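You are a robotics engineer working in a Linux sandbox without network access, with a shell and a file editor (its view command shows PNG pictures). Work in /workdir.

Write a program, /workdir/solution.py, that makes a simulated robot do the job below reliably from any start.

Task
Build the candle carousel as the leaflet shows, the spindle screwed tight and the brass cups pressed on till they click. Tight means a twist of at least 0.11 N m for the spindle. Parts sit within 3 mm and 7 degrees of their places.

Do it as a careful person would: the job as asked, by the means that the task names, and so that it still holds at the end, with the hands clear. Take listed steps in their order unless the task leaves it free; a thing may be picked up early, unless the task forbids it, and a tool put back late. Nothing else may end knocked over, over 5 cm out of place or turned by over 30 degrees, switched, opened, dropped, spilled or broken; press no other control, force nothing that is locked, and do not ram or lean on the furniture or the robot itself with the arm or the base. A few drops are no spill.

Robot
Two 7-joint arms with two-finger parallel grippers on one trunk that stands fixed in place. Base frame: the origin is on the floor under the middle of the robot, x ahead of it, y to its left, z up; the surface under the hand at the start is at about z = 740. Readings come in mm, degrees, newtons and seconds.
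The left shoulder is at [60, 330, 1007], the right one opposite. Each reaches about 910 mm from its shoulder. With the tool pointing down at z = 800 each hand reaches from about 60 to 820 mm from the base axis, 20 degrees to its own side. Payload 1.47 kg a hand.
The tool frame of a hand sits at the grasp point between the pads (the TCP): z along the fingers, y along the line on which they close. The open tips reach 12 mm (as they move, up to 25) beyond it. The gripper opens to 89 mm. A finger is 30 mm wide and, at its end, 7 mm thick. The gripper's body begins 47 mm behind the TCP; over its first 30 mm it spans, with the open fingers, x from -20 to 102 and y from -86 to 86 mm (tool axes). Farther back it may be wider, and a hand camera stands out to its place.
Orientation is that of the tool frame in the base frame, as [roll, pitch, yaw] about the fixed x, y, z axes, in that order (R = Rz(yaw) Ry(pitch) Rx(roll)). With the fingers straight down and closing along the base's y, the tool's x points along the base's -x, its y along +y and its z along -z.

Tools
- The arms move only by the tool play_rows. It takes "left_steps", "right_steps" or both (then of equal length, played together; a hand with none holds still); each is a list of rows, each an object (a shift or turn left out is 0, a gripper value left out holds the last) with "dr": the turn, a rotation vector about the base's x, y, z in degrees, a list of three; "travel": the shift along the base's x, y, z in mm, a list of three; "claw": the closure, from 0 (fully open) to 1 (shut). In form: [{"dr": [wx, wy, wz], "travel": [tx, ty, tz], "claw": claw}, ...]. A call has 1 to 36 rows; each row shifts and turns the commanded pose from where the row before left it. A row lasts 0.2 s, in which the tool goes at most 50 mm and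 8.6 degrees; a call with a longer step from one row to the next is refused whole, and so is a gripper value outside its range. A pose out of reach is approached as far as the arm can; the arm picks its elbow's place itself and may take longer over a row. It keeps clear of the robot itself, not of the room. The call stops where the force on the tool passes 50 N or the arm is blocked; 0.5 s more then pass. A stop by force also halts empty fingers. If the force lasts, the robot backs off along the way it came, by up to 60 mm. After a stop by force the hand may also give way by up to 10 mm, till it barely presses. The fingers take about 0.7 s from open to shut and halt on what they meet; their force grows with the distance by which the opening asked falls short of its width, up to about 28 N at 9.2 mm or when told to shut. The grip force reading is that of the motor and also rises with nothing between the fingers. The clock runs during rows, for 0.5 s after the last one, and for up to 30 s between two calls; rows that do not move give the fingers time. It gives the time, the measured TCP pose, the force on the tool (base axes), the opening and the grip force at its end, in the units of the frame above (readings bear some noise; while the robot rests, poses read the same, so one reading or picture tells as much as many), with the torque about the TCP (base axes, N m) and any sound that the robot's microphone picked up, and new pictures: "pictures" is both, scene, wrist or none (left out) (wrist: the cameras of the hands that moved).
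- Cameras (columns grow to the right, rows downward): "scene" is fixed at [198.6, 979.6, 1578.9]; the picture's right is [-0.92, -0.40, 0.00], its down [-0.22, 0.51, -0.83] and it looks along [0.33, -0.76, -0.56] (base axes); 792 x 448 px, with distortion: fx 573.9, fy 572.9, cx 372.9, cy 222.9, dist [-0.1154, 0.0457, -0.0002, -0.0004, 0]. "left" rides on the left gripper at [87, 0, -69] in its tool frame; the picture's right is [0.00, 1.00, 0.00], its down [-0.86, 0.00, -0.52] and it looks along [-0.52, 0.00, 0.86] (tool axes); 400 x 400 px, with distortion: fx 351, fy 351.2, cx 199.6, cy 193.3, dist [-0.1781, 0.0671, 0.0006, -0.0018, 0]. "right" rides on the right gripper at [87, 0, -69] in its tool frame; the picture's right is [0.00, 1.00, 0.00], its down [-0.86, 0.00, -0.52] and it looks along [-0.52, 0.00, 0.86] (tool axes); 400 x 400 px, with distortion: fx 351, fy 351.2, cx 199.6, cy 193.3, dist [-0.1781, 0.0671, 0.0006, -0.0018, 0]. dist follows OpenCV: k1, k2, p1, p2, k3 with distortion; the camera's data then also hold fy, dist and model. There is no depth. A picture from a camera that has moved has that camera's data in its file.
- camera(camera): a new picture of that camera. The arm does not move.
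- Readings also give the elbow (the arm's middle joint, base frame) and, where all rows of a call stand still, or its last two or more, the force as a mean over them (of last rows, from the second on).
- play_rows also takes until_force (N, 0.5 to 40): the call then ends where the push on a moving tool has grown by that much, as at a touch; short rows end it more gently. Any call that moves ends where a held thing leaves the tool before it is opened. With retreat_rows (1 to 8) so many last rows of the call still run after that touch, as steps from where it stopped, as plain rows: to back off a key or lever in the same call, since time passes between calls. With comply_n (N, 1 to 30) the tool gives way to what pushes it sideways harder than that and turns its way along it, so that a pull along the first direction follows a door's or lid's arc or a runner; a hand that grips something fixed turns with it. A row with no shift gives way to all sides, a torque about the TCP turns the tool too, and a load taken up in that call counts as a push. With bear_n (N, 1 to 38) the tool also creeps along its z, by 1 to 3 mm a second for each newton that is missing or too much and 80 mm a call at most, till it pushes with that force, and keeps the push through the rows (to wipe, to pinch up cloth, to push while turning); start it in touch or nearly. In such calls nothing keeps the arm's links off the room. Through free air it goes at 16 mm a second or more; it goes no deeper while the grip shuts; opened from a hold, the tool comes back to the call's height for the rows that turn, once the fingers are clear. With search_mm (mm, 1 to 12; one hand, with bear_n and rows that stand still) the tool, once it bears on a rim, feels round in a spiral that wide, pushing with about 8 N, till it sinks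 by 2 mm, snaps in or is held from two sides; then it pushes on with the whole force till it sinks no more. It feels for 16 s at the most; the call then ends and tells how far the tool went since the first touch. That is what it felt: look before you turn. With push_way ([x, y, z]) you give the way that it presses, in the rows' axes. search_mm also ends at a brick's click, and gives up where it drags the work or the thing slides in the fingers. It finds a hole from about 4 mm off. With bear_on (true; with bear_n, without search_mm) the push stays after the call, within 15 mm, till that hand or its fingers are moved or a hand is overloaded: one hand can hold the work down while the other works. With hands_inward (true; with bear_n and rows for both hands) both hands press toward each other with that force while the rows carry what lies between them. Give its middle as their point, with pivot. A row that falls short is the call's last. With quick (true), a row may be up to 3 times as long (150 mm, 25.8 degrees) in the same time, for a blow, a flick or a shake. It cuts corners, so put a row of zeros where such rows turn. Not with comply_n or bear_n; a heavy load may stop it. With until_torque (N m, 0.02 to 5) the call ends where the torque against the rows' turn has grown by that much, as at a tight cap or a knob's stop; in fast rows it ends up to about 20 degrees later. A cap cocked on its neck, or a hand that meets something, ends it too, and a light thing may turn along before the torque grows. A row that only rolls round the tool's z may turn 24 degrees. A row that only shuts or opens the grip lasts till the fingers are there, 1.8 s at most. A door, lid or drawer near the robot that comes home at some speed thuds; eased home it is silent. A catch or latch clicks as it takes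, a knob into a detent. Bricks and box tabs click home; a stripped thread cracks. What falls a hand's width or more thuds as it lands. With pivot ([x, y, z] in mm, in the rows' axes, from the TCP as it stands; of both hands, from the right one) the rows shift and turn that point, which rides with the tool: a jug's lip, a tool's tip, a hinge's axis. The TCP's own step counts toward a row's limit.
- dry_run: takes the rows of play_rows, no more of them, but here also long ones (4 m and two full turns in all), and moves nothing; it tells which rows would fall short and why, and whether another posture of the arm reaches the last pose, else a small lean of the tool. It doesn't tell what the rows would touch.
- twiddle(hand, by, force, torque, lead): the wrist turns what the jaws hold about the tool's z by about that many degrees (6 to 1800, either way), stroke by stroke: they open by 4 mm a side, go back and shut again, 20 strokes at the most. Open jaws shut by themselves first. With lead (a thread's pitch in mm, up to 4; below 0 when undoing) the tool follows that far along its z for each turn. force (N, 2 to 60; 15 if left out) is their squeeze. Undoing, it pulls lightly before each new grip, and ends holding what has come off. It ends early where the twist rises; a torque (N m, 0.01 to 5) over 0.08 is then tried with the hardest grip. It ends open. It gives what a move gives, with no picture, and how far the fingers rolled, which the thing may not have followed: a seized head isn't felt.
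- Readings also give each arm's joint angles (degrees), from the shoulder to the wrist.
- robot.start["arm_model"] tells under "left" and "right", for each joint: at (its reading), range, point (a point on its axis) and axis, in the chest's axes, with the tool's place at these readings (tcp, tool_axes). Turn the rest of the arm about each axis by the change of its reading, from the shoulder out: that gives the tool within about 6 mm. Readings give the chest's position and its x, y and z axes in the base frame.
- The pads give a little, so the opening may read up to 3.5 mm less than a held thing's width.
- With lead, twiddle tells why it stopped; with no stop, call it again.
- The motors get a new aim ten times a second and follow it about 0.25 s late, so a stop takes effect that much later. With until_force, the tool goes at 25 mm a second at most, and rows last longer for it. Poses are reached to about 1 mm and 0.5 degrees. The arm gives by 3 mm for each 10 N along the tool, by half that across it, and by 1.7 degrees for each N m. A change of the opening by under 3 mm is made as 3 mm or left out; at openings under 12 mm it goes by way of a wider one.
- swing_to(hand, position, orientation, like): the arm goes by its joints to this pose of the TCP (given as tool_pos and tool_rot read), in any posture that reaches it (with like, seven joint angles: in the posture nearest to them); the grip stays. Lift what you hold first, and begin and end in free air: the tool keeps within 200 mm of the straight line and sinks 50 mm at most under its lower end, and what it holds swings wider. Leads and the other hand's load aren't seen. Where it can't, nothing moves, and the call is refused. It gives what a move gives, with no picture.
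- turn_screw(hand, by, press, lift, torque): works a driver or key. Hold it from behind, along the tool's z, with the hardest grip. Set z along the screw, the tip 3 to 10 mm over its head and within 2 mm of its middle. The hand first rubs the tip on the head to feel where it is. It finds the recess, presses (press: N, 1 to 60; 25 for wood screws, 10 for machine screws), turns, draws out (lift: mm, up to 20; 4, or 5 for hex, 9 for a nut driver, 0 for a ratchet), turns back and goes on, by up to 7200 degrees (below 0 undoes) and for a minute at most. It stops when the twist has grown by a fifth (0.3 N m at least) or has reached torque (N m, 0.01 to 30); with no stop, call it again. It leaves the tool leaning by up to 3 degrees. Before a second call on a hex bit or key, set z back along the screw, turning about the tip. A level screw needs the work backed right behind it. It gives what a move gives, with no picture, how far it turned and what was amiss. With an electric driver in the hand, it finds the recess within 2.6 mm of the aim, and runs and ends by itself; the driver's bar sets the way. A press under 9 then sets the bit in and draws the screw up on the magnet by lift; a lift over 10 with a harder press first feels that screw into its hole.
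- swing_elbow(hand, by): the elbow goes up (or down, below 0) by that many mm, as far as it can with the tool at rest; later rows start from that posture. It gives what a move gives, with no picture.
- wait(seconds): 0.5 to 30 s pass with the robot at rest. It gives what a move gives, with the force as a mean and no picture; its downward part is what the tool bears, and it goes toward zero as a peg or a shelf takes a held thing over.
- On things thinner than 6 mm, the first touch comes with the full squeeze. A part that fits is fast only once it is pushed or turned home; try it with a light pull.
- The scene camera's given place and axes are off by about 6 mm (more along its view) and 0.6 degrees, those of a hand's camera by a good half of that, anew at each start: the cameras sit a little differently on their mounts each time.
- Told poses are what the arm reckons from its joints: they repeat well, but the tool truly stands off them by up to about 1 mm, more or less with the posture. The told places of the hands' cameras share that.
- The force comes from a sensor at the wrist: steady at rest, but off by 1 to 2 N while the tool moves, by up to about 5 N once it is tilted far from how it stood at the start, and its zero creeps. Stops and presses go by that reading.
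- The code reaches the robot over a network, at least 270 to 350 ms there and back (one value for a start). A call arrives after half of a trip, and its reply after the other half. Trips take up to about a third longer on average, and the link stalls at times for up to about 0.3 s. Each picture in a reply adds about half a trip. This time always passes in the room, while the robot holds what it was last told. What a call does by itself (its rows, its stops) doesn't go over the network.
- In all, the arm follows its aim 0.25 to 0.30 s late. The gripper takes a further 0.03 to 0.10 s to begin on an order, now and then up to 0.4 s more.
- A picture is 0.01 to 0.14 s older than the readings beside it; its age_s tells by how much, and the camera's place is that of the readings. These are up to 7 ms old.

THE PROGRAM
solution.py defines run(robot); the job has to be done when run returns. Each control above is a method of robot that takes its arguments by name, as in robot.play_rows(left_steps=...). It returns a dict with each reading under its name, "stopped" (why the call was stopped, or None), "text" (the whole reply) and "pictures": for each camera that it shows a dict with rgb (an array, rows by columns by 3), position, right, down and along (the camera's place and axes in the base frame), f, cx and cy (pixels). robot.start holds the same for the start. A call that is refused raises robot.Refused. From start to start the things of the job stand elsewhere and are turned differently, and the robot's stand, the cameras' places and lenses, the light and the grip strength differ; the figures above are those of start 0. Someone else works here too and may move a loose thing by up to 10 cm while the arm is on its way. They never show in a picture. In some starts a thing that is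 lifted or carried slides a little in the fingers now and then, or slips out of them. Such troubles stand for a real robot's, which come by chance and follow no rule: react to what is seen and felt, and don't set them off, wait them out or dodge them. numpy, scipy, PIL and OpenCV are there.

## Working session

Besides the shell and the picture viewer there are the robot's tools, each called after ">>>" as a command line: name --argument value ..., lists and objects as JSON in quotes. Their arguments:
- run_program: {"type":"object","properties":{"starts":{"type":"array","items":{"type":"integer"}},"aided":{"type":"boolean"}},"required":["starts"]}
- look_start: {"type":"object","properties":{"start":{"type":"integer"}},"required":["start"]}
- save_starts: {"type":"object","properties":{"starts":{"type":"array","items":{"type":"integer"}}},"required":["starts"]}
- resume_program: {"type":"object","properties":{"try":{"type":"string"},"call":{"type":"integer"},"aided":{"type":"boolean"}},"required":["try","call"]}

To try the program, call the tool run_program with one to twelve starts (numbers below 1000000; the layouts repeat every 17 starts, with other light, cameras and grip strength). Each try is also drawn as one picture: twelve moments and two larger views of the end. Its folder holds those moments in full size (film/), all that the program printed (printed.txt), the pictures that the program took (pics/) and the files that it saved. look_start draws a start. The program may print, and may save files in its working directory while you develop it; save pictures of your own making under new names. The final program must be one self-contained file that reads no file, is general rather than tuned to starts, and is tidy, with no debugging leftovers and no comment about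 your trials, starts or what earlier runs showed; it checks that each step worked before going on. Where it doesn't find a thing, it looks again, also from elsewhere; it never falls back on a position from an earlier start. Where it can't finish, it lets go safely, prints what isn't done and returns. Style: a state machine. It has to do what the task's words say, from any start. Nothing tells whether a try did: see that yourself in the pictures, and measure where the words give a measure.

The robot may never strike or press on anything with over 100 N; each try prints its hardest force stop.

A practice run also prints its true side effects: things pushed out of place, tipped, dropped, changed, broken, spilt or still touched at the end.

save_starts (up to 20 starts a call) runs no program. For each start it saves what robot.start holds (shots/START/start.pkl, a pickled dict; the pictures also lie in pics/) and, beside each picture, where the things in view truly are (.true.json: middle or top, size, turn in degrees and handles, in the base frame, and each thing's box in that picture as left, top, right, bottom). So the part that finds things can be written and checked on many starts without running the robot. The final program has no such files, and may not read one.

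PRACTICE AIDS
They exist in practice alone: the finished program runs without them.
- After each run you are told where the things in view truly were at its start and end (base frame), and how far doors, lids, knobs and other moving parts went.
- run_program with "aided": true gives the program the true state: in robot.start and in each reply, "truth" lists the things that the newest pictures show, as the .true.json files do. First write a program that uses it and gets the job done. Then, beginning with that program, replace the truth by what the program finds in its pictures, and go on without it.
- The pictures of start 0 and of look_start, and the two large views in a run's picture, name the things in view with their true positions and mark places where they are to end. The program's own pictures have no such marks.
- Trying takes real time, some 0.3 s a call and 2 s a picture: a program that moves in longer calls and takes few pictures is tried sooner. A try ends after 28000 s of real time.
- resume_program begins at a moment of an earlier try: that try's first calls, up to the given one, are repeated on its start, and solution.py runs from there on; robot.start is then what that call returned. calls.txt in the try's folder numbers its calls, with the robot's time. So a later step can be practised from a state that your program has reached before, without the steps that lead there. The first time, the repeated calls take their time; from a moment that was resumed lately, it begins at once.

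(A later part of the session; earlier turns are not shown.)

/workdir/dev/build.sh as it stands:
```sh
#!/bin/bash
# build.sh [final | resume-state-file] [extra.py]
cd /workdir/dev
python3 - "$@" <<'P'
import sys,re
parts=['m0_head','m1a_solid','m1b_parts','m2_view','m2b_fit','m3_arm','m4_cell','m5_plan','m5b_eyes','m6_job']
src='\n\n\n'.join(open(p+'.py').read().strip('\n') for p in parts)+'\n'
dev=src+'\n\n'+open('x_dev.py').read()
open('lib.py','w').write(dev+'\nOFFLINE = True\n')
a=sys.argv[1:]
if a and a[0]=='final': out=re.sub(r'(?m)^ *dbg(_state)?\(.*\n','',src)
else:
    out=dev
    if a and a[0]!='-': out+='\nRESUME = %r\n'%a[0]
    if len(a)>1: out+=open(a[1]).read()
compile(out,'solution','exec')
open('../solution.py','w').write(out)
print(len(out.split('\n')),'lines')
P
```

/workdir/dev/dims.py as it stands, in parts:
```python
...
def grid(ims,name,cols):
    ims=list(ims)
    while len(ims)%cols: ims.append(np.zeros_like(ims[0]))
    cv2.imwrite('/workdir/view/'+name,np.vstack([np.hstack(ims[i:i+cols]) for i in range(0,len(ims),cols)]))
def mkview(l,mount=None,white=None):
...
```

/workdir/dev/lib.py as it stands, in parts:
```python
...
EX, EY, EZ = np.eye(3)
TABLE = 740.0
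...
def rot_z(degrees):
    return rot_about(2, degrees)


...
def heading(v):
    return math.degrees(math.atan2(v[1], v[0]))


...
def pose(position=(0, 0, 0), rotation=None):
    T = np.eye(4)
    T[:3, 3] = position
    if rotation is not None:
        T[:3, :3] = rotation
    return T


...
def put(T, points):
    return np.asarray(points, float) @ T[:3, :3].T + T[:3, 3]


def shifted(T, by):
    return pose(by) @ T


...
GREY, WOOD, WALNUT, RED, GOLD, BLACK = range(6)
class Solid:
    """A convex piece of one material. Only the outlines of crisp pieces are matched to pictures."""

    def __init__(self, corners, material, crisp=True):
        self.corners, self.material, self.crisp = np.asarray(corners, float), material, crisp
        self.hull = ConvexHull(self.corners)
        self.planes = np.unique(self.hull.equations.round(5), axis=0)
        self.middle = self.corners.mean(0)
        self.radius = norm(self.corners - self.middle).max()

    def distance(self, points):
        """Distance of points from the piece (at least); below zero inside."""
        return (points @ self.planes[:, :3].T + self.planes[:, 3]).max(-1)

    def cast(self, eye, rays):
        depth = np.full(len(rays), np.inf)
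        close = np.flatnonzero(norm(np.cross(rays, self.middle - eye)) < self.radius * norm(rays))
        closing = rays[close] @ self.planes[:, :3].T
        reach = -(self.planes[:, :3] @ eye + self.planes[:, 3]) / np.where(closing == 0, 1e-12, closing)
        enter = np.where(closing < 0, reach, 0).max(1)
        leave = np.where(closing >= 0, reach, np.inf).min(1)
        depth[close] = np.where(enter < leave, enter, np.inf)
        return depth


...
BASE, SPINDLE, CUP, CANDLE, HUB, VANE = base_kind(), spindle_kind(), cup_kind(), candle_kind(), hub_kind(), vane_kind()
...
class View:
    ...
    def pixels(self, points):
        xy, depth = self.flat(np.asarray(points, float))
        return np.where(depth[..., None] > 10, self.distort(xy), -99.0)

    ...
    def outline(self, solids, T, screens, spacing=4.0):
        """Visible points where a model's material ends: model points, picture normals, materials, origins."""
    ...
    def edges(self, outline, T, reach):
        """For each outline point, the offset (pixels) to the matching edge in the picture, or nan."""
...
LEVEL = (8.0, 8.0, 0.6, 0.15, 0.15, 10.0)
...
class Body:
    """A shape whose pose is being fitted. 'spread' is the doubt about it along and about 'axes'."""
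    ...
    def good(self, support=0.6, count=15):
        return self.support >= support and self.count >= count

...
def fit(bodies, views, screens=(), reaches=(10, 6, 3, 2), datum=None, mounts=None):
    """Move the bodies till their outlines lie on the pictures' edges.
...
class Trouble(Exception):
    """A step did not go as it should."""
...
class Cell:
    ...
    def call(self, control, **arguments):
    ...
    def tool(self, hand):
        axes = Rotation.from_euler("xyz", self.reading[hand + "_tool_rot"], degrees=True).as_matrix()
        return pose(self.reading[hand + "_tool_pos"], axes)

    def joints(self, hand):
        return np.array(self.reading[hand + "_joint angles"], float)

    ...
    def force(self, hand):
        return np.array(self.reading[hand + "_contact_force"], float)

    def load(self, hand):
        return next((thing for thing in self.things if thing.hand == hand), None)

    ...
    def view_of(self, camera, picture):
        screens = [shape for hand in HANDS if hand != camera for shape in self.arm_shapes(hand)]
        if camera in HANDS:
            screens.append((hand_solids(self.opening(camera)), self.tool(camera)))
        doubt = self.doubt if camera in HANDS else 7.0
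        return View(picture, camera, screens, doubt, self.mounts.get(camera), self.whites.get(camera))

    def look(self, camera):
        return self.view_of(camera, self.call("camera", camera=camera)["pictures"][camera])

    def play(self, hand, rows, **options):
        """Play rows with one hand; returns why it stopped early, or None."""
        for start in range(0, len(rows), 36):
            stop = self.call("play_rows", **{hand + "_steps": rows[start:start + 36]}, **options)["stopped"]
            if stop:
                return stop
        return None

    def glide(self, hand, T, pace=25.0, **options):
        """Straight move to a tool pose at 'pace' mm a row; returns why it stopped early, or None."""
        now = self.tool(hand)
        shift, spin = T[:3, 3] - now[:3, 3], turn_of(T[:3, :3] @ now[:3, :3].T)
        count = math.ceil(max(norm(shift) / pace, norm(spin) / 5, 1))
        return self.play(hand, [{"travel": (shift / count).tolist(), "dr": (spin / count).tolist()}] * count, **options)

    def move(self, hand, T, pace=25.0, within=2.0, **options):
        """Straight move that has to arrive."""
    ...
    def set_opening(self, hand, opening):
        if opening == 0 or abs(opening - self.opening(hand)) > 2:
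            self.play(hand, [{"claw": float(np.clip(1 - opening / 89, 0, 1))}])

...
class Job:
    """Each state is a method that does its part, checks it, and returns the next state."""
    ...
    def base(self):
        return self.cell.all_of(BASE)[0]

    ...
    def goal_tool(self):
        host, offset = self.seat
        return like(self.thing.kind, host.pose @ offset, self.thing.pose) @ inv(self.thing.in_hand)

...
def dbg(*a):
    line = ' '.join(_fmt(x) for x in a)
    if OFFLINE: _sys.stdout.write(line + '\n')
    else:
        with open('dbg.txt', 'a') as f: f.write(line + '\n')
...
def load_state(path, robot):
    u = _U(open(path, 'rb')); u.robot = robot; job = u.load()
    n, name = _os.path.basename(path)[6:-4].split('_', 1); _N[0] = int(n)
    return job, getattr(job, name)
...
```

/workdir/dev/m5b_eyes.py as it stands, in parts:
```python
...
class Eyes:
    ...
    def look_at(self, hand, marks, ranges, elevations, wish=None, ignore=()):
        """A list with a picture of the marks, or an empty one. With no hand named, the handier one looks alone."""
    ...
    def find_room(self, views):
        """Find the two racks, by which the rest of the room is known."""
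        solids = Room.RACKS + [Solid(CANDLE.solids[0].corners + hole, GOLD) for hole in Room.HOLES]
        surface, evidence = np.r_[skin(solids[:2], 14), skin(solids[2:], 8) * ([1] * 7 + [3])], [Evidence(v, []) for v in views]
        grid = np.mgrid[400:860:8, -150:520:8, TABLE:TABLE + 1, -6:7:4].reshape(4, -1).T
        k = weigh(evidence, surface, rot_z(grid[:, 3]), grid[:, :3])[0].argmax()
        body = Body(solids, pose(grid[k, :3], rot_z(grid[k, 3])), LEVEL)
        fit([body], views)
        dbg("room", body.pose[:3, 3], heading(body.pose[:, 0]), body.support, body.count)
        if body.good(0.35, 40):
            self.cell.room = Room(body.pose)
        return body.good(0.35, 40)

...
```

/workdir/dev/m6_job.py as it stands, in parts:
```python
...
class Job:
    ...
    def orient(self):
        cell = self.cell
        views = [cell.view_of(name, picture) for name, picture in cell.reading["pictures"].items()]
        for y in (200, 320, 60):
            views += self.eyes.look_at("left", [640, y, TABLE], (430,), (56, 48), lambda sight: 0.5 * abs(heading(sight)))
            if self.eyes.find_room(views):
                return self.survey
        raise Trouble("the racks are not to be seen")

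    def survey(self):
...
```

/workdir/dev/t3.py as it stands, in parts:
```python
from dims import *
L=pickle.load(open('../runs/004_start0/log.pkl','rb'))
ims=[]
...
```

```bash
cd /workdir/dev; python3 - <<'E'
s=open('m6_job.py').read()
s=s.replace('''        for y in (200, 320, 60):
            views += self.eyes.look_at("left", [640, y, TABLE], (430,), (56, 48), lambda sight: 0.5 * abs(heading(sight)))
            if self.eyes.find_room(views):
                return self.survey
        raise Trouble("the racks are not to be seen")
''','''        elsewhere = [200, 320, 60]
        while not self.eyes.find_room(views):
            if not elsewhere:
                raise Trouble("the racks are not to be seen")
            views += self.eyes.look_at("left", [640, elsewhere.pop(0), TABLE], (430,), (56, 48), lambda sight: abs(heading(sight)))
        return self.survey
''')
open('m6_job.py','w').write(s)
s=open('m5b_eyes.py').read()
s=s.replace("body.good(0.35, 40)","body.good(0.6, 80)")
open('m5b_eyes.py','w').write(s)
E
./build.sh
```

```text
2002 lines
```

>>> run_program --starts '[0]' --aided true

```text
start 0: the program ran to its end; ended at 303 s after 130 calls; force stops 0; side effects: carousel spindle is still touched; picture: runs/005_start0/film.png
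truly, at the start (base frame, mm): carousel base middle [587.0, 17.0, 756.0], turned -89.0 degrees; beeswax candle middle [610.0, 295.0, 777.0], turned -90.0 degrees; beeswax candle middle [610.0, 245.0, 777.0], turned -90.0 degrees; beeswax candle middle [610.0, 195.0, 777.0], turned -90.0 degrees; rotor hub middle [476.0, -269.0, 772.0], turned -162.0 degrees; rotor vane middle [412.0, 49.0, 750.0], turned 97.0 degrees; rotor vane middle [418.0, -67.0, 750.0], turned 106.0 degrees; rotor vane middle [591.0, -140.0, 750.0], turned -179.0 degrees; rotor vane middle [576.0, -381.0, 750.0], turned 108.0 degrees; rotor vane middle [783.0, -262.0, 763.0], turned -164.0 degrees; rotor vane middle [698.0, -320.0, 767.0], turned -180.0 degrees; candle cup middle [498.0, -165.0, 752.0], turned -30.0 degrees; candle cup middle [659.0, 269.0, 752.0], turned -128.0 degrees; candle cup middle [729.0, 274.0, 752.0], turned 19.0 degrees; spindle middle [704.0, 254.0, 754.0], turned 98.0 degrees; wick pin middle [691.0, 441.0, 823.0], turned -90.0 degrees
truly, at the end (base frame, mm): carousel base middle [369.0, 210.0, 756.0], turned 117.0 degrees; beeswax candle middle [610.0, 295.0, 777.0], turned -90.0 degrees; beeswax candle middle [610.0, 245.0, 777.0], turned -90.0 degrees; beeswax candle middle [610.0, 195.0, 777.0], turned -90.0 degrees; rotor vane middle [412.0, 49.0, 750.0], turned 97.0 degrees; rotor vane middle [418.0, -67.0, 750.0], turned 106.0 degrees; rotor vane middle [591.0, -140.0, 750.0], turned -179.0 degrees; candle cup middle [498.0, -165.0, 752.0], turned -30.0 degrees; candle cup middle [659.0, 269.0, 752.0], turned -128.0 degrees; candle cup middle [729.0, 274.0, 752.0], turned 19.0 degrees; spindle middle [369.0, 210.0, 875.0], turned 79.0 degrees;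 spacer middle [500.0, 505.0, 750.0], turned -90.0 degrees; wick pin middle [691.0, 441.0, 823.0], turned -90.0 degrees; thumb nut middle [580.0, 505.0, 748.0], turned 90.0 degrees; wick pin middle [691.0, 480.0, 823.0], turned -90.0 degrees; wick pin middle [691.0, 519.0, 823.0], turned -90.0 degrees
```

```bash
cd /workdir; cat runs/005_start0/dbg.txt | cut -c1-230; du -sh runs/005_start0
```

```text
== orient call 0 t 0 real 0 cpu 3 None
room [613.4 241.3 740.1] 0.29 0.95 299
== survey call 0 t 0 real 6 cpu 8 None
  refit candle [613.6 191.3 780.1] 0.90 53 0.26 1799.8
  refit candle [613.3 241.3 780.1] 0.66 27 0.40 1381.3
  refit candle [613.1 291.3 780.1] 0.83 20 0.31 814.8
  search base [602.4 -49.8 755.0] 320 ([588.6 15.0 761.4] 0.93 382 0.72)
  search candle [728.8 270.7 755.0] 241 None
  search candle [659.7 266.9 755.0] 224 None
  search candle [491.9 -164.8 755.0] 198 None
  search candle [653.1 197.0 755.0] 27 ([615.4 244.1 779.4] 0.65 28 0.41)
  search candle [654.6 231.4 755.0] 24 None
  search candle [461.0 -259.1 755.0] 11 None
  search candle [485.5 -316.0 755.0] 10 None
  search candle [659.8 171.5 755.0] 9 None
  search hub [719.5 168.8 755.0] 292 None
  search hub [704.3 287.5 755.0] 275 None
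  search hub [710.6 240.2 755.0] 236 None
  search hub [420.3 -105.3 755.0] 197 None
  search hub [613.5 -145.1 755.0] 170 None
  search hub [472.0 -245.1 755.0] 160 ([475.4 -270.2 775.1] 1.00 156 0.82)
  search vane [560.2 -365.1 755.0] 203 ([559.5 -369.3 755.3] 0.95 147 0.71)
  search vane [683.9 -324.2 755.0] 184 ([678.9 -320.9 779.2] 0.99 90 0.52)
  search vane [572.4 -153.4 755.0] 164 ([572.0 -154.0 754.0] 0.93 142 0.65)
  search vane [398.1 71.0 755.0] 146 ([398.7 62.6 752.7] 0.99 128 0.66)
  search vane [402.2 -52.2 755.0] 139 ([401.8 -55.8 753.8] 0.96 117 0.68)
  search vane [783.1 -278.4 755.0] 75 ([769.4 -279.3 773.7] 0.93 91 0.41)
  search spindle [719.5 168.8 755.0] 289 ([713.3 231.8 752.9] 0.79 269 0.88)
  search cup [659.7 266.9 755.0] 222 ([664.9 268.3 747.2] 0.75 57 0.68)
  search cup [493.2 -165.2 755.0] 199 ([500.4 -167.1 742.9] 0.90 47 0.66)
  search cup [732.9 270.2 755.0] 196 ([734.7 272.3 749.9] 0.91 58 0.63)
== calibrate call 21 t 47 real 65 cpu 39 None
calibrated 0.87 1517 (0.91 0.86 0.82 0.09 0.23 0.43 0.79 0.46 0.89 0.53) (([2.96 -2.43 -0.41] [-0.15 0.13 0.01]) ([-1.32 -0.45 0.53] [0.05 0.58 0.02]))
room [610.9 245.2 739.9] 0.01 0.95 675
  refit hub [475.4 -270.2 775.1] 1.00 156 0.88 14256.6
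  refit vane [559.5 -369.3 755.3] 0.97 149 0.84 5323.4
  refit vane [678.9 -320.9 779.2] 0.98 95 0.56 4638.1
  refit vane [572.0 -154.0 754.0] 0.92 140 0.81 5034.3
  refit vane [398.7 62.6 752.7] 0.98 130 0.70 4598.5
  refit vane [401.8 -55.8 753.8] 0.98 119 0.76 4340.7
  refit vane [769.4 -279.3 773.7] 0.93 89 0.68 2634.6
  refit spindle [713.3 231.8 752.9] 0.84 262 0.87 10815.7
  refit cup [664.9 268.3 747.2] 0.74 52 0.71 3265.0
  refit cup [500.4 -167.1 742.9] 0.85 41 0.66 2607.3
  refit cup [734.7 272.3 749.9] 0.87 53 0.45 5057.1
  search candle [647.2 187.9 755.0] 33 None
  search candle [651.4 232.6 755.0] 29 None
  search candle [656.0 294.7 755.0] 12 None
== choose call 52 t 143 real 124 cpu 49 None
base spots ((48.6 [370.0 210.0]) (49.6 [370.0 225.0]) (49.9 [370.0 195.0]))
== locate call 52 t 143 real 124 cpu 49 base
== pick call 57 t 159 real 133 cpu 50 base
pick left 3 56.4 [25.5 32.4 4.10 107.4 11.5 27.7 140.0] [0.13 -0.22 -0.97]
  before 0.85 419 0.80 (2.18 0.19)
  in None [-0.18 0.23 -0.07] [-0.30 -0.10 0.40]
  shut 5.50 6 26.6 [-0.50 -0.30 0.50]
== bring call 69 t 194 real 165 cpu 65 base
bring 55.1 [33.2 3.98 -9.62 143.5 -4.84 47.1 -12.0] [-0.20 0.17 -0.97]
   call 74 play_rows stopped in row 8 (left hand): the force on the tool changed by as much as was asked; the commanded pose now lies on the row's line, as far along as the tool got ()
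  lowered stopped in row 8 (left hand): the force on the tool changed by as much as was asked; the commanded pose now lies on the row's line, as far along as the tool got 1.20 [-0.30 0.00 -2.60]
== find_carousel call 76 t 210 real 181 cpu 67 base
== choose call 80 t 217 real 186 cpu 68 base
== locate call 80 t 217 real 186 cpu 69 spindle
  refit spindle [710.0 233.9 753.8] 0.91 201 0.96 4492.5
  refit cup [660.8 270.3 752.5] 0.84 53 0.84 1523.2
  refit cup [730.3 274.3 750.2] 0.89 50 0.78 2554.7
== pick call 84 t 225 real 192 cpu 70 spindle
pick left 1 24.3 [8.60 57.7 -0.75 60.9 4.53 68.1 104.0] [-0.12 -0.05 -0.99]
  before 0.94 377 1.00 (1.31 4.40)
  in None [0.78 -0.21 0.27] [0.00 -0.30 0.60]
  shut 13.6 14 28.5 [-0.10 0.00 0.70]
== bring call 94 t 244 real 206 cpu 72 spindle
== hand_over call 94 t 244 real 206 cpu 72 spindle
meeting 38.3 [622.5 48.2 960.7] [0.01 -0.61 -0.79] [0.74 0.53 -0.41] [20.2 23.6 -5.17 94.7 46.1 58.8 -146.0] [40.2 12.0 -11.5 140.7 -11.3 -39.2 -42.0]
  held spindle 0.86 189 0.75 [1.12 -0.99 -0.93] (1.76 1.51)
  held spindle 0.82 260 0.54 [-1.85 0.86 0.01] (2.04 1.13)
  in None [0.45 0.57 0.35] [-0.10 -1.00 0.20]
  shut 26.0 26 28.3 [-0.50 -0.80 0.20]
== bring call 113 t 278 real 236 cpu 74 spindle
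bring 8.34 [63.3 32.6 -4.41 80.7 2.48 66.8 -48.0] [0.00 -0.00 -1.00]
== aim call 117 t 288 real 245 cpu 75 spindle
  held spindle 0.84 250 0.59 [-0.78 0.20 1.37] (1.60 0.46)
  host base 0.95 299 [-2.08 0.86 -1.47] (2.69 0.05)
  aim [-2.28 1.42 -7.29] 0.10
  held spindle 0.83 250 0.57 [-0.51 -0.07 0.68] (0.85 0.33)
  host base 0.95 298 [-0.04 -0.12 -0.24] (0.27 0.16)
  aim [0.28 0.34 -0.07] 0.16
== mount call 130 t 303 real 259 cpu 76 spindle
end real 259
base [368.8 209.7 760.2] [-0.00 -0.00 1.00] 
hub [474.9 -268.5 775.0] [-0.00 0.00 1.00] 
vane [558.1 -367.7 753.1] [-0.95 -0.31 0.01] 
vane [678.5 -319.9 776.9] [-0.05 -0.00 1.00] 
vane [572.5 -151.7 752.4] [0.02 -1.00 0.01] 
vane [397.7 66.0 753.8] [-0.99 -0.13 0.01] 
vane [401.5 -52.5 753.1] [-0.96 -0.28 0.00] 
vane [768.8 -277.5 772.9] [0.28 -0.96 0.01] 
spindle [369.2 210.4 851.3] [0.00 -0.01 1.00] right
cup [661.4 267.7 749.2] [0.15 -0.05 0.99] 
cup [500.6 -164.2 740.2] [0.13 0.15 -0.98] 
cup [730.3 272.3 750.0] [-0.00 -0.00 1.00] 
77M	runs/005_start0
```

View /workdir/runs/005_start0/film.png

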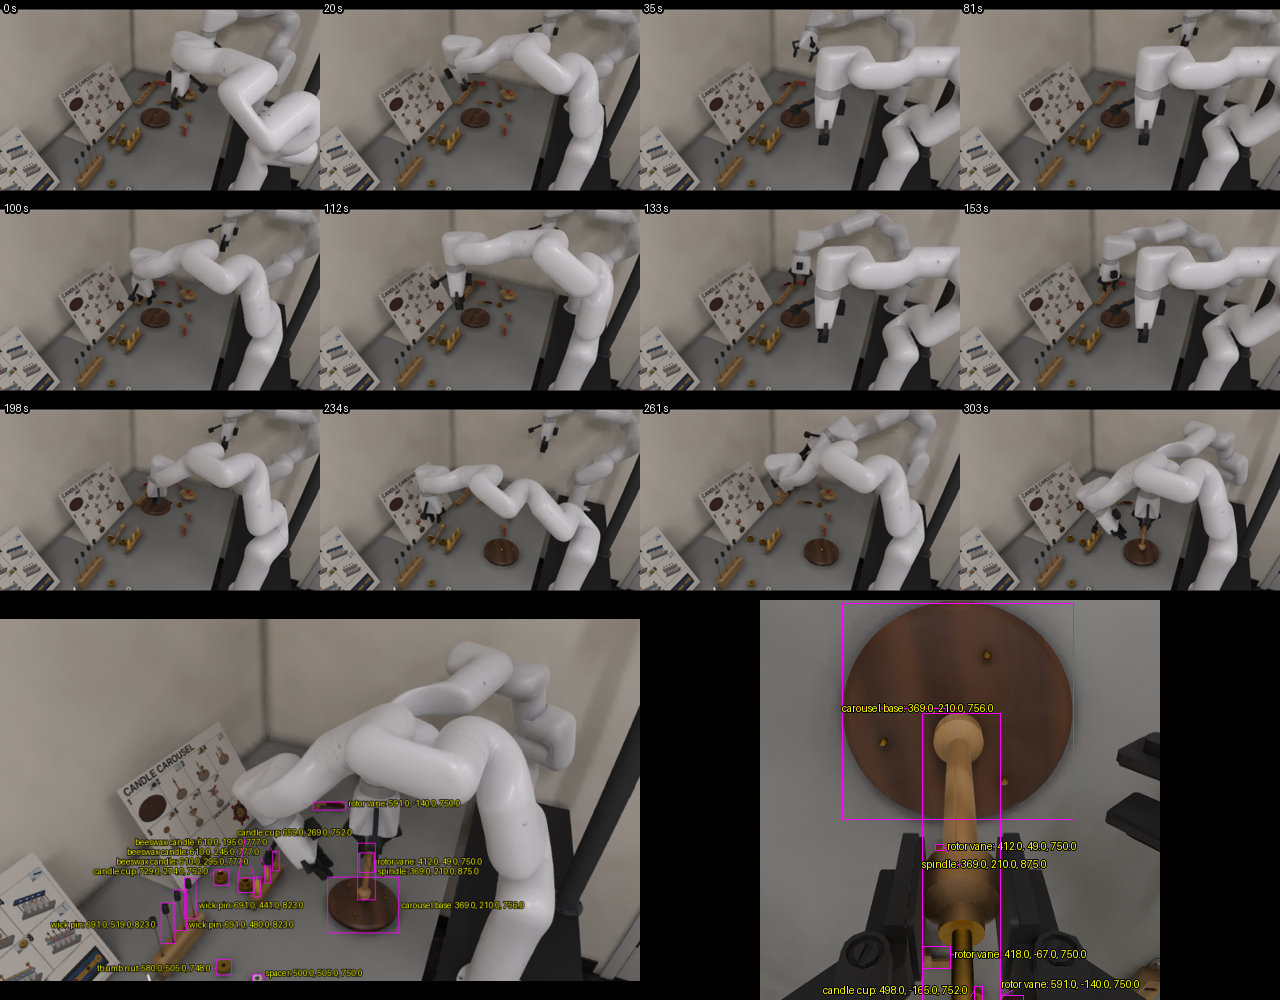

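```bash
cd /workdir/dev
cat > off.py <<'E'
from lib import *
import lib, pickle, glob, types, time
def rundir(r): return glob.glob('/workdir/runs/%03d_*'%r)[0] if isinstance(r,int) else r
def log(r):
    out={}; f=open(rundir(r)+'/log.pkl','rb')
    while True:
        try: n,c,a,rep=pickle.load(f)
        except EOFError: return out
        out[n]=(c,a,rep)
class Diverged(BaseException): pass
class Replay:
    class Refused(Exception): pass
    def __init__(s,L,n,strict=True): s.L,s.n,s.strict=L,n,strict
    def __getattr__(s,name):
        def f(**a):
            s.n+=1
            if s.n not in s.L or s.L[s.n][0]!=name: raise Diverged((s.n,name,s.L.get(s.n,[None])[0]))
            return s.L[s.n][2]
        return f
def state(r,n,L=None,name='*'):
    p=sorted(glob.glob(rundir(r)+'/state_%04d_%s.pkl'%(n,name)),key=lambda p:__import__('os').path.getmtime(p))[0]
    return load_state(p,Replay(L or {},n))
def view(job,L,n):
    c,a,rep=L[n]; cell=job.cell; keep=dict(cell.reading)
    for k in sorted(L):
        if k<=n: cell.reading.update(L[k][2])
    v=cell.view_of(a['camera'],rep['pictures'][a['camera']]); v.truth=rep.get('truth'); v.rgb=rep['pictures'][a['camera']]['rgb']; cell.reading=keep
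    return v
PAL=np.array([(110,110,110),(120,200,230),(20,60,120),(0,0,255),(0,255,255),(255,0,0)],float)
def mats(v,scale=1):
    m=v.maps.copy(); m[...,GREY]*=1-m[...,BLACK]
    return cv2.resize(np.clip(m@PAL,0,255).astype(np.uint8),None,fx=scale,fy=scale,interpolation=cv2.INTER_NEAREST)[::-1,::-1]
def draw(v,items=(),scale=1,screens=None):
    im=np.clip(v.image[...,::-1]*130,0,255).astype(np.uint8); im=cv2.resize(im,None,fx=scale,fy=scale,interpolation=cv2.INTER_CUBIC)
    items=[(s,shifted(T,v.drift)) for s,T in items]
    for k,(solids,T) in enumerate(items):
        o=v.outline(solids,T,(v.screens if screens is None else screens)+items[:k]+items[k+1:],3)
        if not len(o): continue
        e=v.edges(o,T,3)
        for u,k in zip(v.pixels(put(T,o[:,:3])),e):
            cv2.circle(im,tuple(np.round((u+0.5)*scale-0.5).astype(int)),0 if scale<2 else 1,(0,255,0) if abs(k)<1.3 else (255,0,0) if np.isfinite(k) else (255,0,255),-1)
    return np.ascontiguousarray(im[::-1,::-1])
def crop(im,v,spot,half,scale=1):
    u=(v.size-1-v.pixels(np.array(spot,float)))*scale; h=half*scale
    return cv2.getRectSubPix(np.ascontiguousarray(im),(2*h,2*h),tuple(u.astype(float)))
def grid(ims,name='a.png',cols=3):
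    ims=list(ims)
    while len(ims)%cols: ims.append(np.zeros_like(ims[0]))
    cv2.imwrite('/workdir/view/'+name,np.vstack([np.hstack(ims[i:i+cols]) for i in range(0,len(ims),cols)]))
def cams(L): return [(n,a['camera']) for n,(c,a,r) in L.items() if c=='camera']
E
cat > t5.py <<'E'
from off import *
L=log(5); print(cams(L))
job,st=state(5,130)
ns=[n for n,c in cams(L)]
vs=[view(job,L,n) for n in (ns[1],ns[5],82,ns[11])]
grid([draw(v) for v in vs]+[mats(v) for v in vs],cols=4)
E
python3 t5.py
```

```text
[(4, 'left'), (7, 'left'), (9, 'left'), (11, 'left'), (14, 'right'), (16, 'right'), (19, 'right'), (21, 'right'), (26, 'left'), (28, 'left'), (31, 'left'), (34, 'left'), (36, 'left'), (42, 'right'), (44, 'right'), (47, 'right'), (50, 'right'), (52, 'right'), (54, 'right'), (57, 'right'), (62, 'left'), (78, 'left'), (80, 'left'), (82, 'left'), (84, 'left'), (89, 'left'), (99, 'left'), (101, 'right'), (105, 'right'), (119, 'left'), (120, 'right'), (125, 'right'), (126, 'left')]
```

View /workdir/view/a.png

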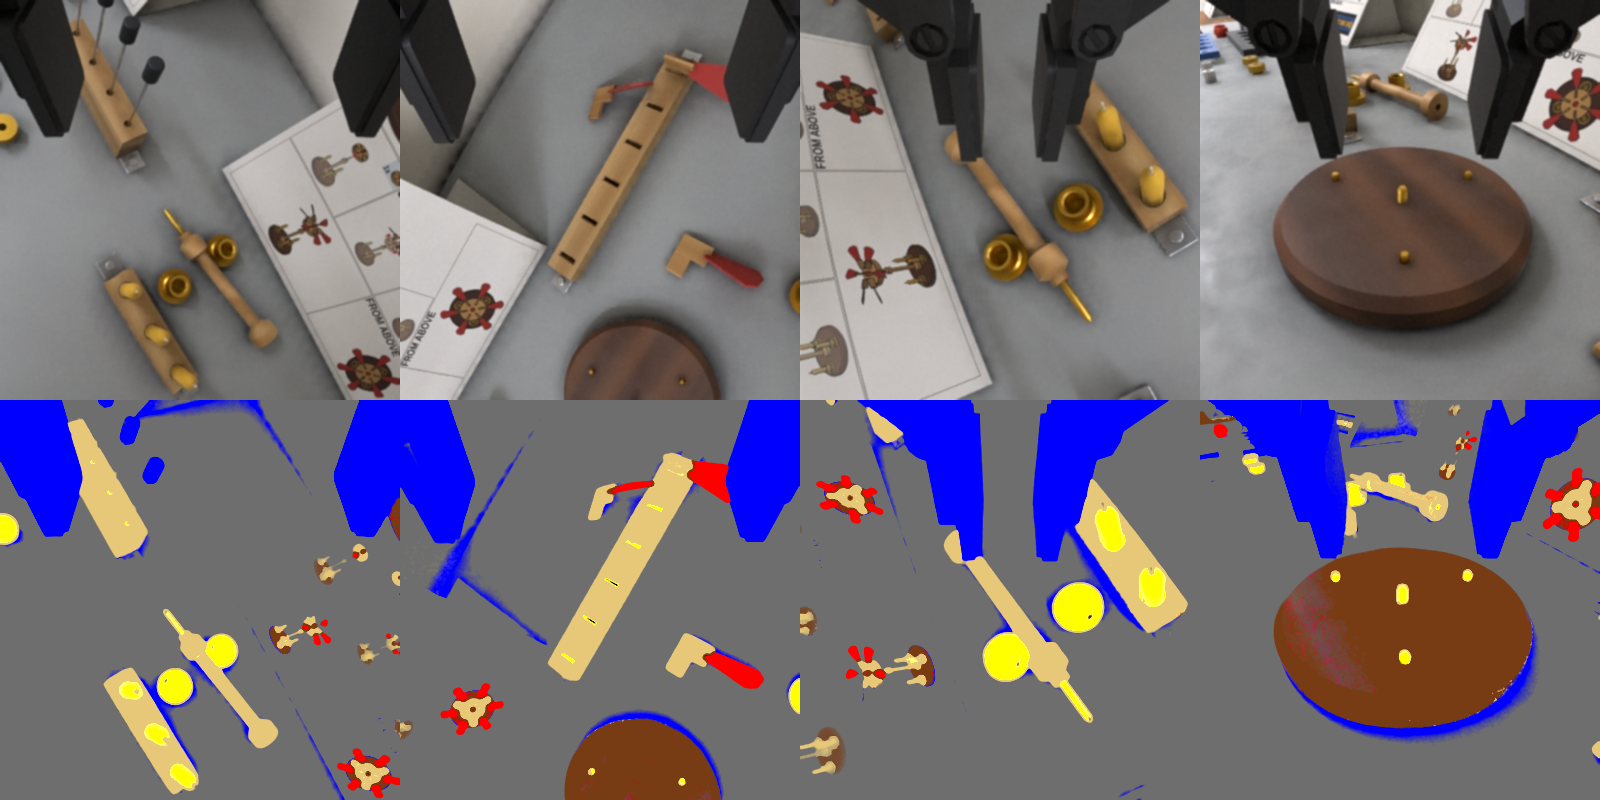

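```bash
cd /workdir/dev; cat > t5.py <<'E'
from off import *
L=log(5)
job,st=state(5,130); c=job.cell
vs=[view(job,L,n) for n in (125,126)]
sp=job.thing; sp.pose=c.tool('right')@sp.in_hand
b=[Body(SPINDLE.solids,sp.pose),Body(BASE.solids,job.base.pose,LEVEL)]
fit(b,vs,datum=vs[0]); print([(x.pose[:3,3].round(2),x.support) for x in b],vs[1].drift)
ims=[draw(v,[(x.solids,x.pose) for x in b],2) for v in vs]
grid(ims,cols=2)
E
python3 t5.py
```

```text
[(array([368.53, 209.35, 776.73]), np.float64(0.8025889967637541)), (array([368.83, 209.7 , 738.82]), np.float64(0.9396825396825397))] [1.62952033 0.15761092 1.3227321 ]
```

View /workdir/view/a.png

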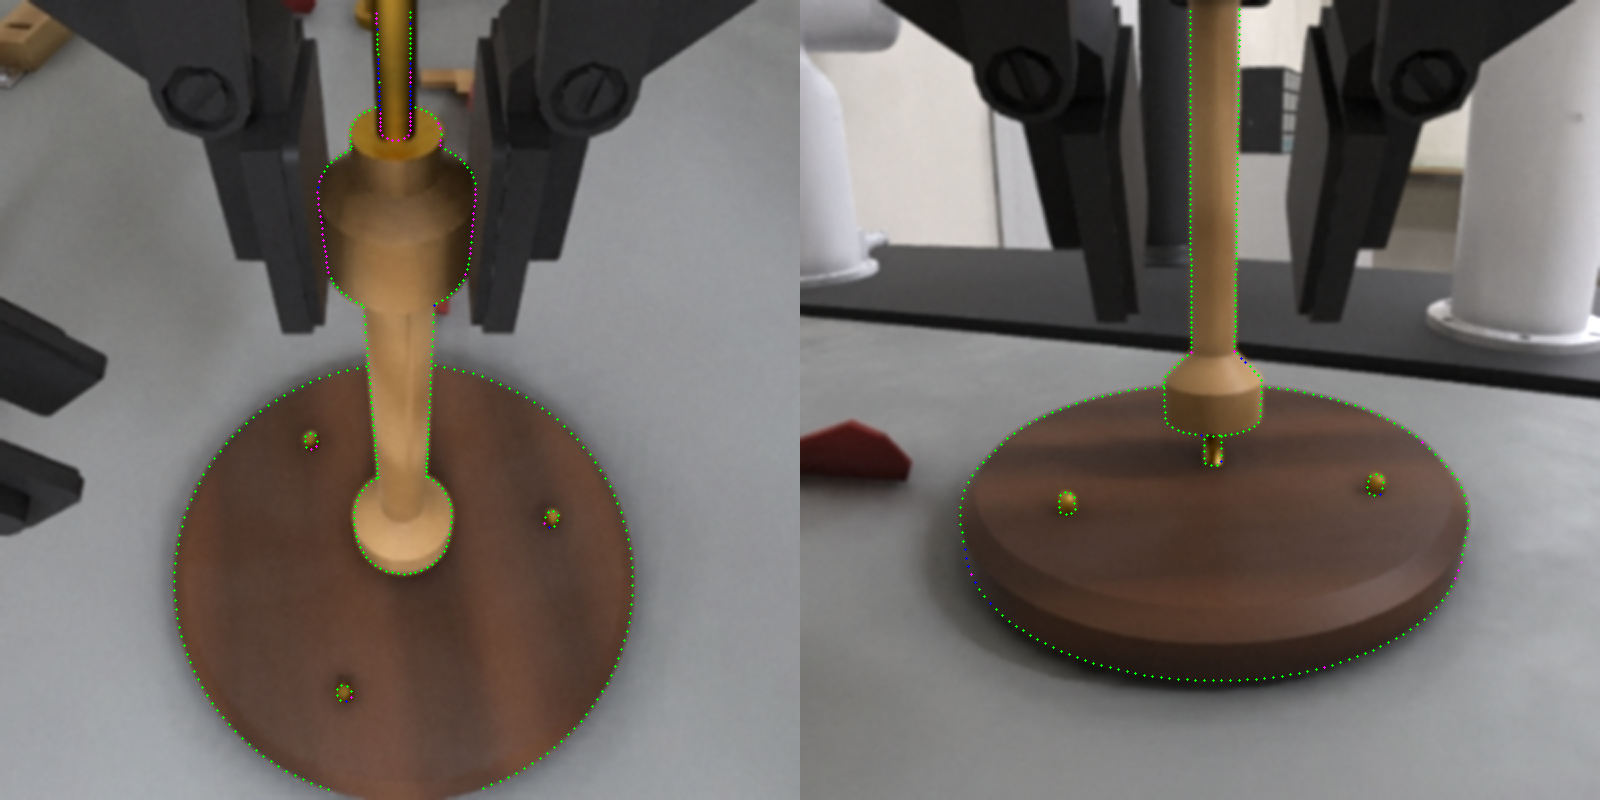

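```bash
cd /workdir/dev; cat > e3.py <<'E'
def _h(job):
    host, offset = job.seat
    return job.thing.pose[2,3] - (host.pose @ offset)[2,3]
def _mount(self):
    cell, thing, hand = self.cell, self.thing, self.thing.hand
    stop = cell.glide(hand, shifted(self.goal_tool(), EZ*-1), 1.5, until_force=4)
    dbg('down', stop, _h(self), cell.force(hand), cell.joints(hand))
    dbg(cell.reading['text'])
    cell.call('wait', seconds=0.5); dbg(cell.reading['text'])
    for k in range(4):
        stop = cell.play(hand, [{'dr':[0,0,-10]}]*5, bear_n=5)
        dbg('turn', stop, _h(self), cell.force(hand), np.array(cell.reading[hand+'_ft_torque']), cell.joints(hand))
    dbg(cell.reading['text'])
    cell.look('left')
    stop = cell.glide(hand, shifted(cell.tool(hand), EZ*2.5), 1, until_force=6)
    dbg('pull', stop, _h(self), cell.force(hand))
    cell.glide(hand, shifted(cell.tool(hand), EZ*-1.5), 1)
    r = cell.call('twiddle', hand=hand, by=720, force=15, lead=1.0)
    dbg(r['text']); dbg(_h(self))
    cell.look('left')
    r = cell.call('twiddle', hand=hand, by=1800, force=15, lead=1.0)
    dbg(r['text']); dbg(_h(self))
    cell.look('left')
_mount.__name__='mount'
Job.mount=_mount
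E
./build.sh /workdir/runs/005_start0/state_0130_mount.pkl e3.py
```

```text
2029 lines
```

>>> resume_program --try "005_start0" --call 130 --aided true

```text
start 0: the program ran to its end; ended at 430 s after 13 calls; force stops 0; side effects: none; picture: runs/006_start0/film.png
truly, at the start (base frame, mm): carousel base middle [587.0, 17.0, 756.0], turned -89.0 degrees; beeswax candle middle [610.0, 295.0, 777.0], turned -90.0 degrees; beeswax candle middle [610.0, 245.0, 777.0], turned -90.0 degrees; beeswax candle middle [610.0, 195.0, 777.0], turned -90.0 degrees; rotor hub middle [476.0, -269.0, 772.0], turned -162.0 degrees; rotor vane middle [412.0, 49.0, 750.0], turned 97.0 degrees; rotor vane middle [418.0, -67.0, 750.0], turned 106.0 degrees; rotor vane middle [591.0, -140.0, 750.0], turned -179.0 degrees; rotor vane middle [576.0, -381.0, 750.0], turned 108.0 degrees; rotor vane middle [783.0, -262.0, 763.0], turned -164.0 degrees; rotor vane middle [698.0, -320.0, 767.0], turned -180.0 degrees; candle cup middle [498.0, -165.0, 752.0], turned -30.0 degrees; candle cup middle [659.0, 269.0, 752.0], turned -128.0 degrees; candle cup middle [729.0, 274.0, 752.0], turned 19.0 degrees; spindle middle [704.0, 254.0, 754.0], turned 98.0 degrees; wick pin middle [691.0, 441.0, 823.0], turned -90.0 degrees
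truly, at the end (base frame, mm): carousel base middle [368.0, 210.0, 756.0], turned 95.0 degrees; beeswax candle middle [610.0, 295.0, 777.0], turned -90.0 degrees; beeswax candle middle [610.0, 245.0, 777.0], turned -90.0 degrees; beeswax candle middle [610.0, 195.0, 777.0], turned -90.0 degrees; rotor vane middle [412.0, 49.0, 750.0], turned 97.0 degrees; rotor vane middle [591.0, -140.0, 750.0], turned -179.0 degrees; candle cup middle [659.0, 269.0, 752.0], turned -128.0 degrees; candle cup middle [729.0, 274.0, 752.0], turned 19.0 degrees; spindle middle [368.0, 210.0, 858.0], turned 51.0 degrees; spacer middle [500.0, 505.0, 750.0], turned -90.0 degrees; wick pin middle [691.0, 441.0, 823.0], turned -90.0 degrees; thumb nut middle [580.0, 505.0, 748.0], turned 90.0 degrees; wick pin middle [691.0, 480.0, 823.0], turned -90.0 degrees; spacer middle [500.0, 575.0, 750.0], turned -90.0 degrees; wick pin middle [691.0, 519.0, 823.0], turned -90.0 degrees; thumb nut middle [580.0, 575.0, 748.0], turned 90.0 degrees
```

```bash
cd /workdir; cat runs/006_start0/dbg.txt | grep -v '^left_\|^chest\|elbow' | cut -c1-400 | head -90; cat runs/006_start0/calls.txt | tail -14
```

```text
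== mount call 130 t 303 real 160 cpu 2 spindle
   call 131 play_rows stopped in row 12 (right hand): the force on the tool changed by as much as was asked; the commanded pose now lies on the row's line, as far along as the tool got ()
down stopped in row 12 (right hand): the force on the tool changed by as much as was asked; the commanded pose now lies on the row's line, as far along as the tool got 5.57 [0.50 0.20 0.70] [62.6 32.0 -2.90 80.9 1.40 66.9 -47.1]
t: 305.9
right_tool_pos: [368.0, 210.4, 919.6]
right_tool_rot: [179.7, 0.1, 106.7]
right_contact_force: [0.5, 0.2, 0.7]
right_ft_torque: [-0.02, 0.11, 0.0]
right_opening: 26.0
right_grip_force: 27.8
right_joint angles: [62.6, 32.0, -2.9, 80.9, 1.4, 66.9, -47.1]
right joints allow a turn about the tool's z of: [240.0, -140.0]
stopped in row 12 (right hand): the force on the tool changed by as much as was asked; the commanded pose now lies on the row's line, as far along as the tool got
t: 307.2
right_tool_pos: [368.0, 210.4, 919.6]
right_tool_rot: [179.6, 0.1, 106.7]
right_contact_force: [0.5, 0.2, 0.3]
right_mean force: [0.55, 0.26, 0.37]
right_ft_torque: [-0.01, 0.12, -0.01]
right_opening: 26.0
right_grip_force: 27.5
right_joint angles: [62.6, 32.0, -2.9, 80.9, 1.4, 66.9, -47.1]
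turn None 5.27 [1.10 -1.40 4.50] [-0.09 0.09 0.02] [67.8 32.6 -10.1 80.4 5.50 67.5 0.70]
turn None 5.17 [0.40 -1.10 5.30] [-0.11 0.09 0.03] [73.0 33.5 -17.4 80.1 9.90 68.0 48.1]
turn None 4.97 [1.00 -1.90 4.60] [-0.06 0.13 0.02] [78.2 34.5 -24.7 80.1 14.7 68.6 95.5]
turn None 4.77 [-0.20 -1.10 4.30] [-0.06 0.09 0.02] [83.2 36.2 -32.2 79.8 19.7 69.6 142.5]
t: 314.9
right_tool_pos: [368.2, 211.1, 918.8]
right_tool_rot: [179.9, 0.0, -93.3]
right_contact_force: [-0.2, -1.1, 4.3]
right_ft_torque: [-0.06, 0.09, 0.02]
right_opening: 26.0
right_grip_force: 28.4
right_joint angles: [83.2, 36.2, -32.2, 79.8, 19.7, 69.6, 142.5]
right joints allow a turn about the tool's z of: [40.0, -340.0]
pull None 4.77 [-0.10 -0.80 2.20]
t: 368.1
right_tool_pos: [368.5, 211.1, 917.2]
right_tool_rot: [-180.0, 0.8, -93.4]
right_contact_force: [0.1, -0.2, -0.1]
right_mean force: [0.11, -0.24, -0.1]
right_ft_torque: [0.03, 0.02, 0.0]
right_opening: 38.5
right_grip_force: 0.1
right_joint angles: [69.3, 32.3, -12.3, 81.6, 7.6, 66.2, 149.3]
fingers rolled: 720.0
strokes: 5
3.20
t: 429.4
right_tool_pos: [367.5, 209.4, 914.3]
right_tool_rot: [-179.3, 0.9, -104.1]
right_contact_force: [0.4, -0.2, 0.1]
right_mean force: [0.41, -0.21, 0.03]
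right_ft_torque: [0.03, 0.07, 0.01]
right_opening: 38.5
right_grip_force: 0.0
right_joint angles: [66.4, 31.3, -7.9, 83.3, 4.1, 64.6, 162.1]
fingers rolled: 910.0
strokes: 6
0.32
end real 258
base [368.8 209.7 760.2] [-0.00 -0.00 1.00] 
hub [474.9 -268.5 775.0] [-0.00 0.00 1.00] 
vane [558.1 -367.7 753.1] [-0.95 -0.31 0.01] 
vane [678.5 -319.9 776.9] [-0.05 -0.00 1.00] 
vane [572.5 -151.7 752.4] [0.02 -1.00 0.01] 
vane [397.7 66.0 753.8] [-0.99 -0.13 0.01] 
vane [401.5 -52.5 753.1] [-0.96 -0.28 0.00] 
vane [768.8 -277.5 772.9] [0.28 -0.96 0.01] 
spindle [369.2 211.3 835.5] [-0.02 -0.01 1.00] right
cup [661.4 267.7 749.2] [0.15 -0.05 0.99] 
cup [500.6 -164.2 740.2] [0.13 0.15 -0.98] 
cup [730.3 272.3 750.0] [-0.00 -0.00 1.00] 
130 302.7 s play_rows
131 305.9 s play_rows
132 307.2 s wait
133 309.1 s play_rows
134 311.0 s play_rows
135 312.9 s play_rows
136 314.9 s play_rows
137 315.2 s camera
138 316.9 s play_rows
139 318.2 s play_rows
140 368.1 s twiddle
141 368.4 s camera
142 429.4 s twiddle
143 429.8 s camera
```

```bash
cd /workdir/dev; python3 - <<'E'
from off import *
L=log(6)
for n in (140,142): print(L[n][2]['text'], {k:v for k,v in L[n][2].items() if not k.startswith(('left','right','chest','text','truth'))})
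E
cat > e3.py <<'E'
def _mount(self):
    cell, thing, hand = self.cell, self.thing, self.thing.hand
    cell.call('wait', seconds=0.5)
    def rep(tag, stop): dbg(tag, stop, cell.tool(hand)[:3,3], heading(cell.tool(hand)[:,0]), cell.force(hand), np.array(cell.reading[hand+'_ft_torque']))
    T = cell.tool(hand)
    cell.move(hand, pose([368.3,210,T[2,3]], rot_z(heading(T[:,0])+120)@np.diag([1.,-1,-1])), 5, 0.3)
    rep('open', None)
    cell.set_opening(hand, 0); rep('shut', None)
    rep('bear', cell.play(hand, [{}]*3, bear_n=15))
    for k in range(14):
        rep('turn', cell.play(hand, [{'dr':[0,0,-1]}]*3, bear_n=15))
    r=cell.call('camera', camera='left'); dbg([t for t in r['truth'] if t['name'] in('spindle','carousel base')])
    for k in range(14):
        rep('back', cell.play(hand, [{'dr':[0,0,1]}]*3, bear_n=15))
    r=cell.call('camera', camera='left'); dbg([t for t in r['truth'] if t['name'] in('spindle','carousel base')])
    r = cell.call('twiddle', hand=hand, by=360, force=15, lead=1.0, torque=0.16)
    dbg(r['text'])
    r=cell.call('camera', camera='left'); dbg([t for t in r['truth'] if t['name'] in('spindle','carousel base')])
_mount.__name__='mount'
Job.mount=_mount
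E
./build.sh /workdir/runs/005_start0/state_0130_mount.pkl e3.py
```

```text
t: 368.1
left_tool_pos: [466.7, 243.9, 865.3]
left_tool_rot: [180.0, 36.6, 19.8]
left_contact_force: [-0.3, -0.2, 0.2]
left_mean force: [-0.38, -0.05, 0.32]
left_ft_torque: [0.04, -0.05, -0.02]
left_opening: 26.4
left_grip_force: 0.2
left_joint angles: [-0.4, 23.6, 4.9, 104.3, 12.4, 86.2, 19.9]
left_elbow: [224.9, 327.0, 1255.0]
right_tool_pos: [368.5, 211.1, 917.2]
right_tool_rot: [-180.0, 0.8, -93.4]
right_contact_force: [0.1, -0.2, -0.1]
right_mean force: [0.11, -0.24, -0.1]
right_ft_torque: [0.03, 0.02, 0.0]
right_opening: 38.5
right_grip_force: 0.1
right_joint angles: [69.3, 32.3, -12.3, 81.6, 7.6, 66.2, 149.3]
right_elbow: [141.2, -147.0, 1227.0]
chest position: [-0.1, -0.1, 1007.0]
chest axes: [[1.0, 0.0, 0.0], [0.0, 1.0, 0.0], [0.0, 0.0, 1.0]]
fingers rolled: 720.0
strokes: 5 {'stopped': None, 't': 368.1, 'fingers rolled': 720.0, 'strokes': 5, 'pictures': {}}
t: 429.4
left_tool_pos: [466.7, 243.9, 865.3]
left_tool_rot: [180.0, 36.6, 19.8]
left_contact_force: [-0.5, 0.1, 0.2]
left_mean force: [-0.66, 0.23, 0.2]
left_ft_torque: [0.01, -0.07, 0.01]
left_opening: 26.4
left_grip_force: 0.0
left_joint angles: [-0.4, 23.6, 4.9, 104.3, 12.4, 86.2, 19.9]
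left_elbow: [224.9, 327.0, 1255.0]
right_tool_pos: [367.5, 209.4, 914.3]
right_tool_rot: [-179.3, 0.9, -104.1]
right_contact_force: [0.4, -0.2, 0.1]
right_mean force: [0.41, -0.21, 0.03]
right_ft_torque: [0.03, 0.07, 0.01]
right_opening: 38.5
right_grip_force: 0.0
right_joint angles: [66.4, 31.3, -7.9, 83.3, 4.1, 64.6, 162.1]
right_elbow: [145.0, -153.0, 1230.1]
chest position: [-0.1, -0.1, 1007.0]
chest axes: [[1.0, 0.0, 0.0], [0.0, 1.0, 0.0], [0.0, 0.0, 1.0]]
fingers rolled: 910.0
strokes: 6 {'stopped': None, 't': 429.4, 'fingers rolled': 910.0, 'strokes': 6, 'pictures': {}}
2024 lines
```

>>> resume_program --try "006_start0" --call 143 --aided true

```text
start 0: the program ran to its end; ended at 516 s after 39 calls; force stops 0; side effects: none; picture: runs/007_start0/film.png
truly, at the start (base frame, mm): carousel base middle [587.0, 17.0, 756.0], turned -89.0 degrees; beeswax candle middle [610.0, 295.0, 777.0], turned -90.0 degrees; beeswax candle middle [610.0, 245.0, 777.0], turned -90.0 degrees; beeswax candle middle [610.0, 195.0, 777.0], turned -90.0 degrees; rotor hub middle [476.0, -269.0, 772.0], turned -162.0 degrees; rotor vane middle [412.0, 49.0, 750.0], turned 97.0 degrees; rotor vane middle [418.0, -67.0, 750.0], turned 106.0 degrees; rotor vane middle [591.0, -140.0, 750.0], turned -179.0 degrees; rotor vane middle [576.0, -381.0, 750.0], turned 108.0 degrees; rotor vane middle [783.0, -262.0, 763.0], turned -164.0 degrees; rotor vane middle [698.0, -320.0, 767.0], turned -180.0 degrees; candle cup middle [498.0, -165.0, 752.0], turned -30.0 degrees; candle cup middle [659.0, 269.0, 752.0], turned -128.0 degrees; candle cup middle [729.0, 274.0, 752.0], turned 19.0 degrees; spindle middle [704.0, 254.0, 754.0], turned 98.0 degrees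; wick pin middle [691.0, 441.0, 823.0], turned -90.0 degrees
truly, at the end (base frame, mm): carousel base middle [369.0, 210.0, 756.0], turned 69.0 degrees; beeswax candle middle [610.0, 295.0, 777.0], turned -90.0 degrees; beeswax candle middle [610.0, 245.0, 777.0], turned -90.0 degrees; beeswax candle middle [610.0, 195.0, 777.0], turned -90.0 degrees; rotor vane middle [412.0, 49.0, 750.0], turned 97.0 degrees; rotor vane middle [591.0, -140.0, 750.0], turned -179.0 degrees; candle cup middle [498.0, -165.0, 752.0], turned -30.0 degrees; candle cup middle [659.0, 269.0, 752.0], turned -128.0 degrees; candle cup middle [729.0, 274.0, 752.0], turned 19.0 degrees; spindle middle [369.0, 210.0, 857.0], turned 56.0 degrees; spacer middle [500.0, 505.0, 750.0], turned -90.0 degrees; wick pin middle [691.0, 441.0, 823.0], turned -90.0 degrees; thumb nut middle [580.0, 505.0, 748.0], turned 90.0 degrees; wick pin middle [691.0, 480.0, 823.0], turned -90.0 degrees; wick pin middle [691.0, 519.0, 823.0], turned -90.0 degrees; thumb nut middle [580.0, 575.0, 748.0], turned 90.0 degrees
```

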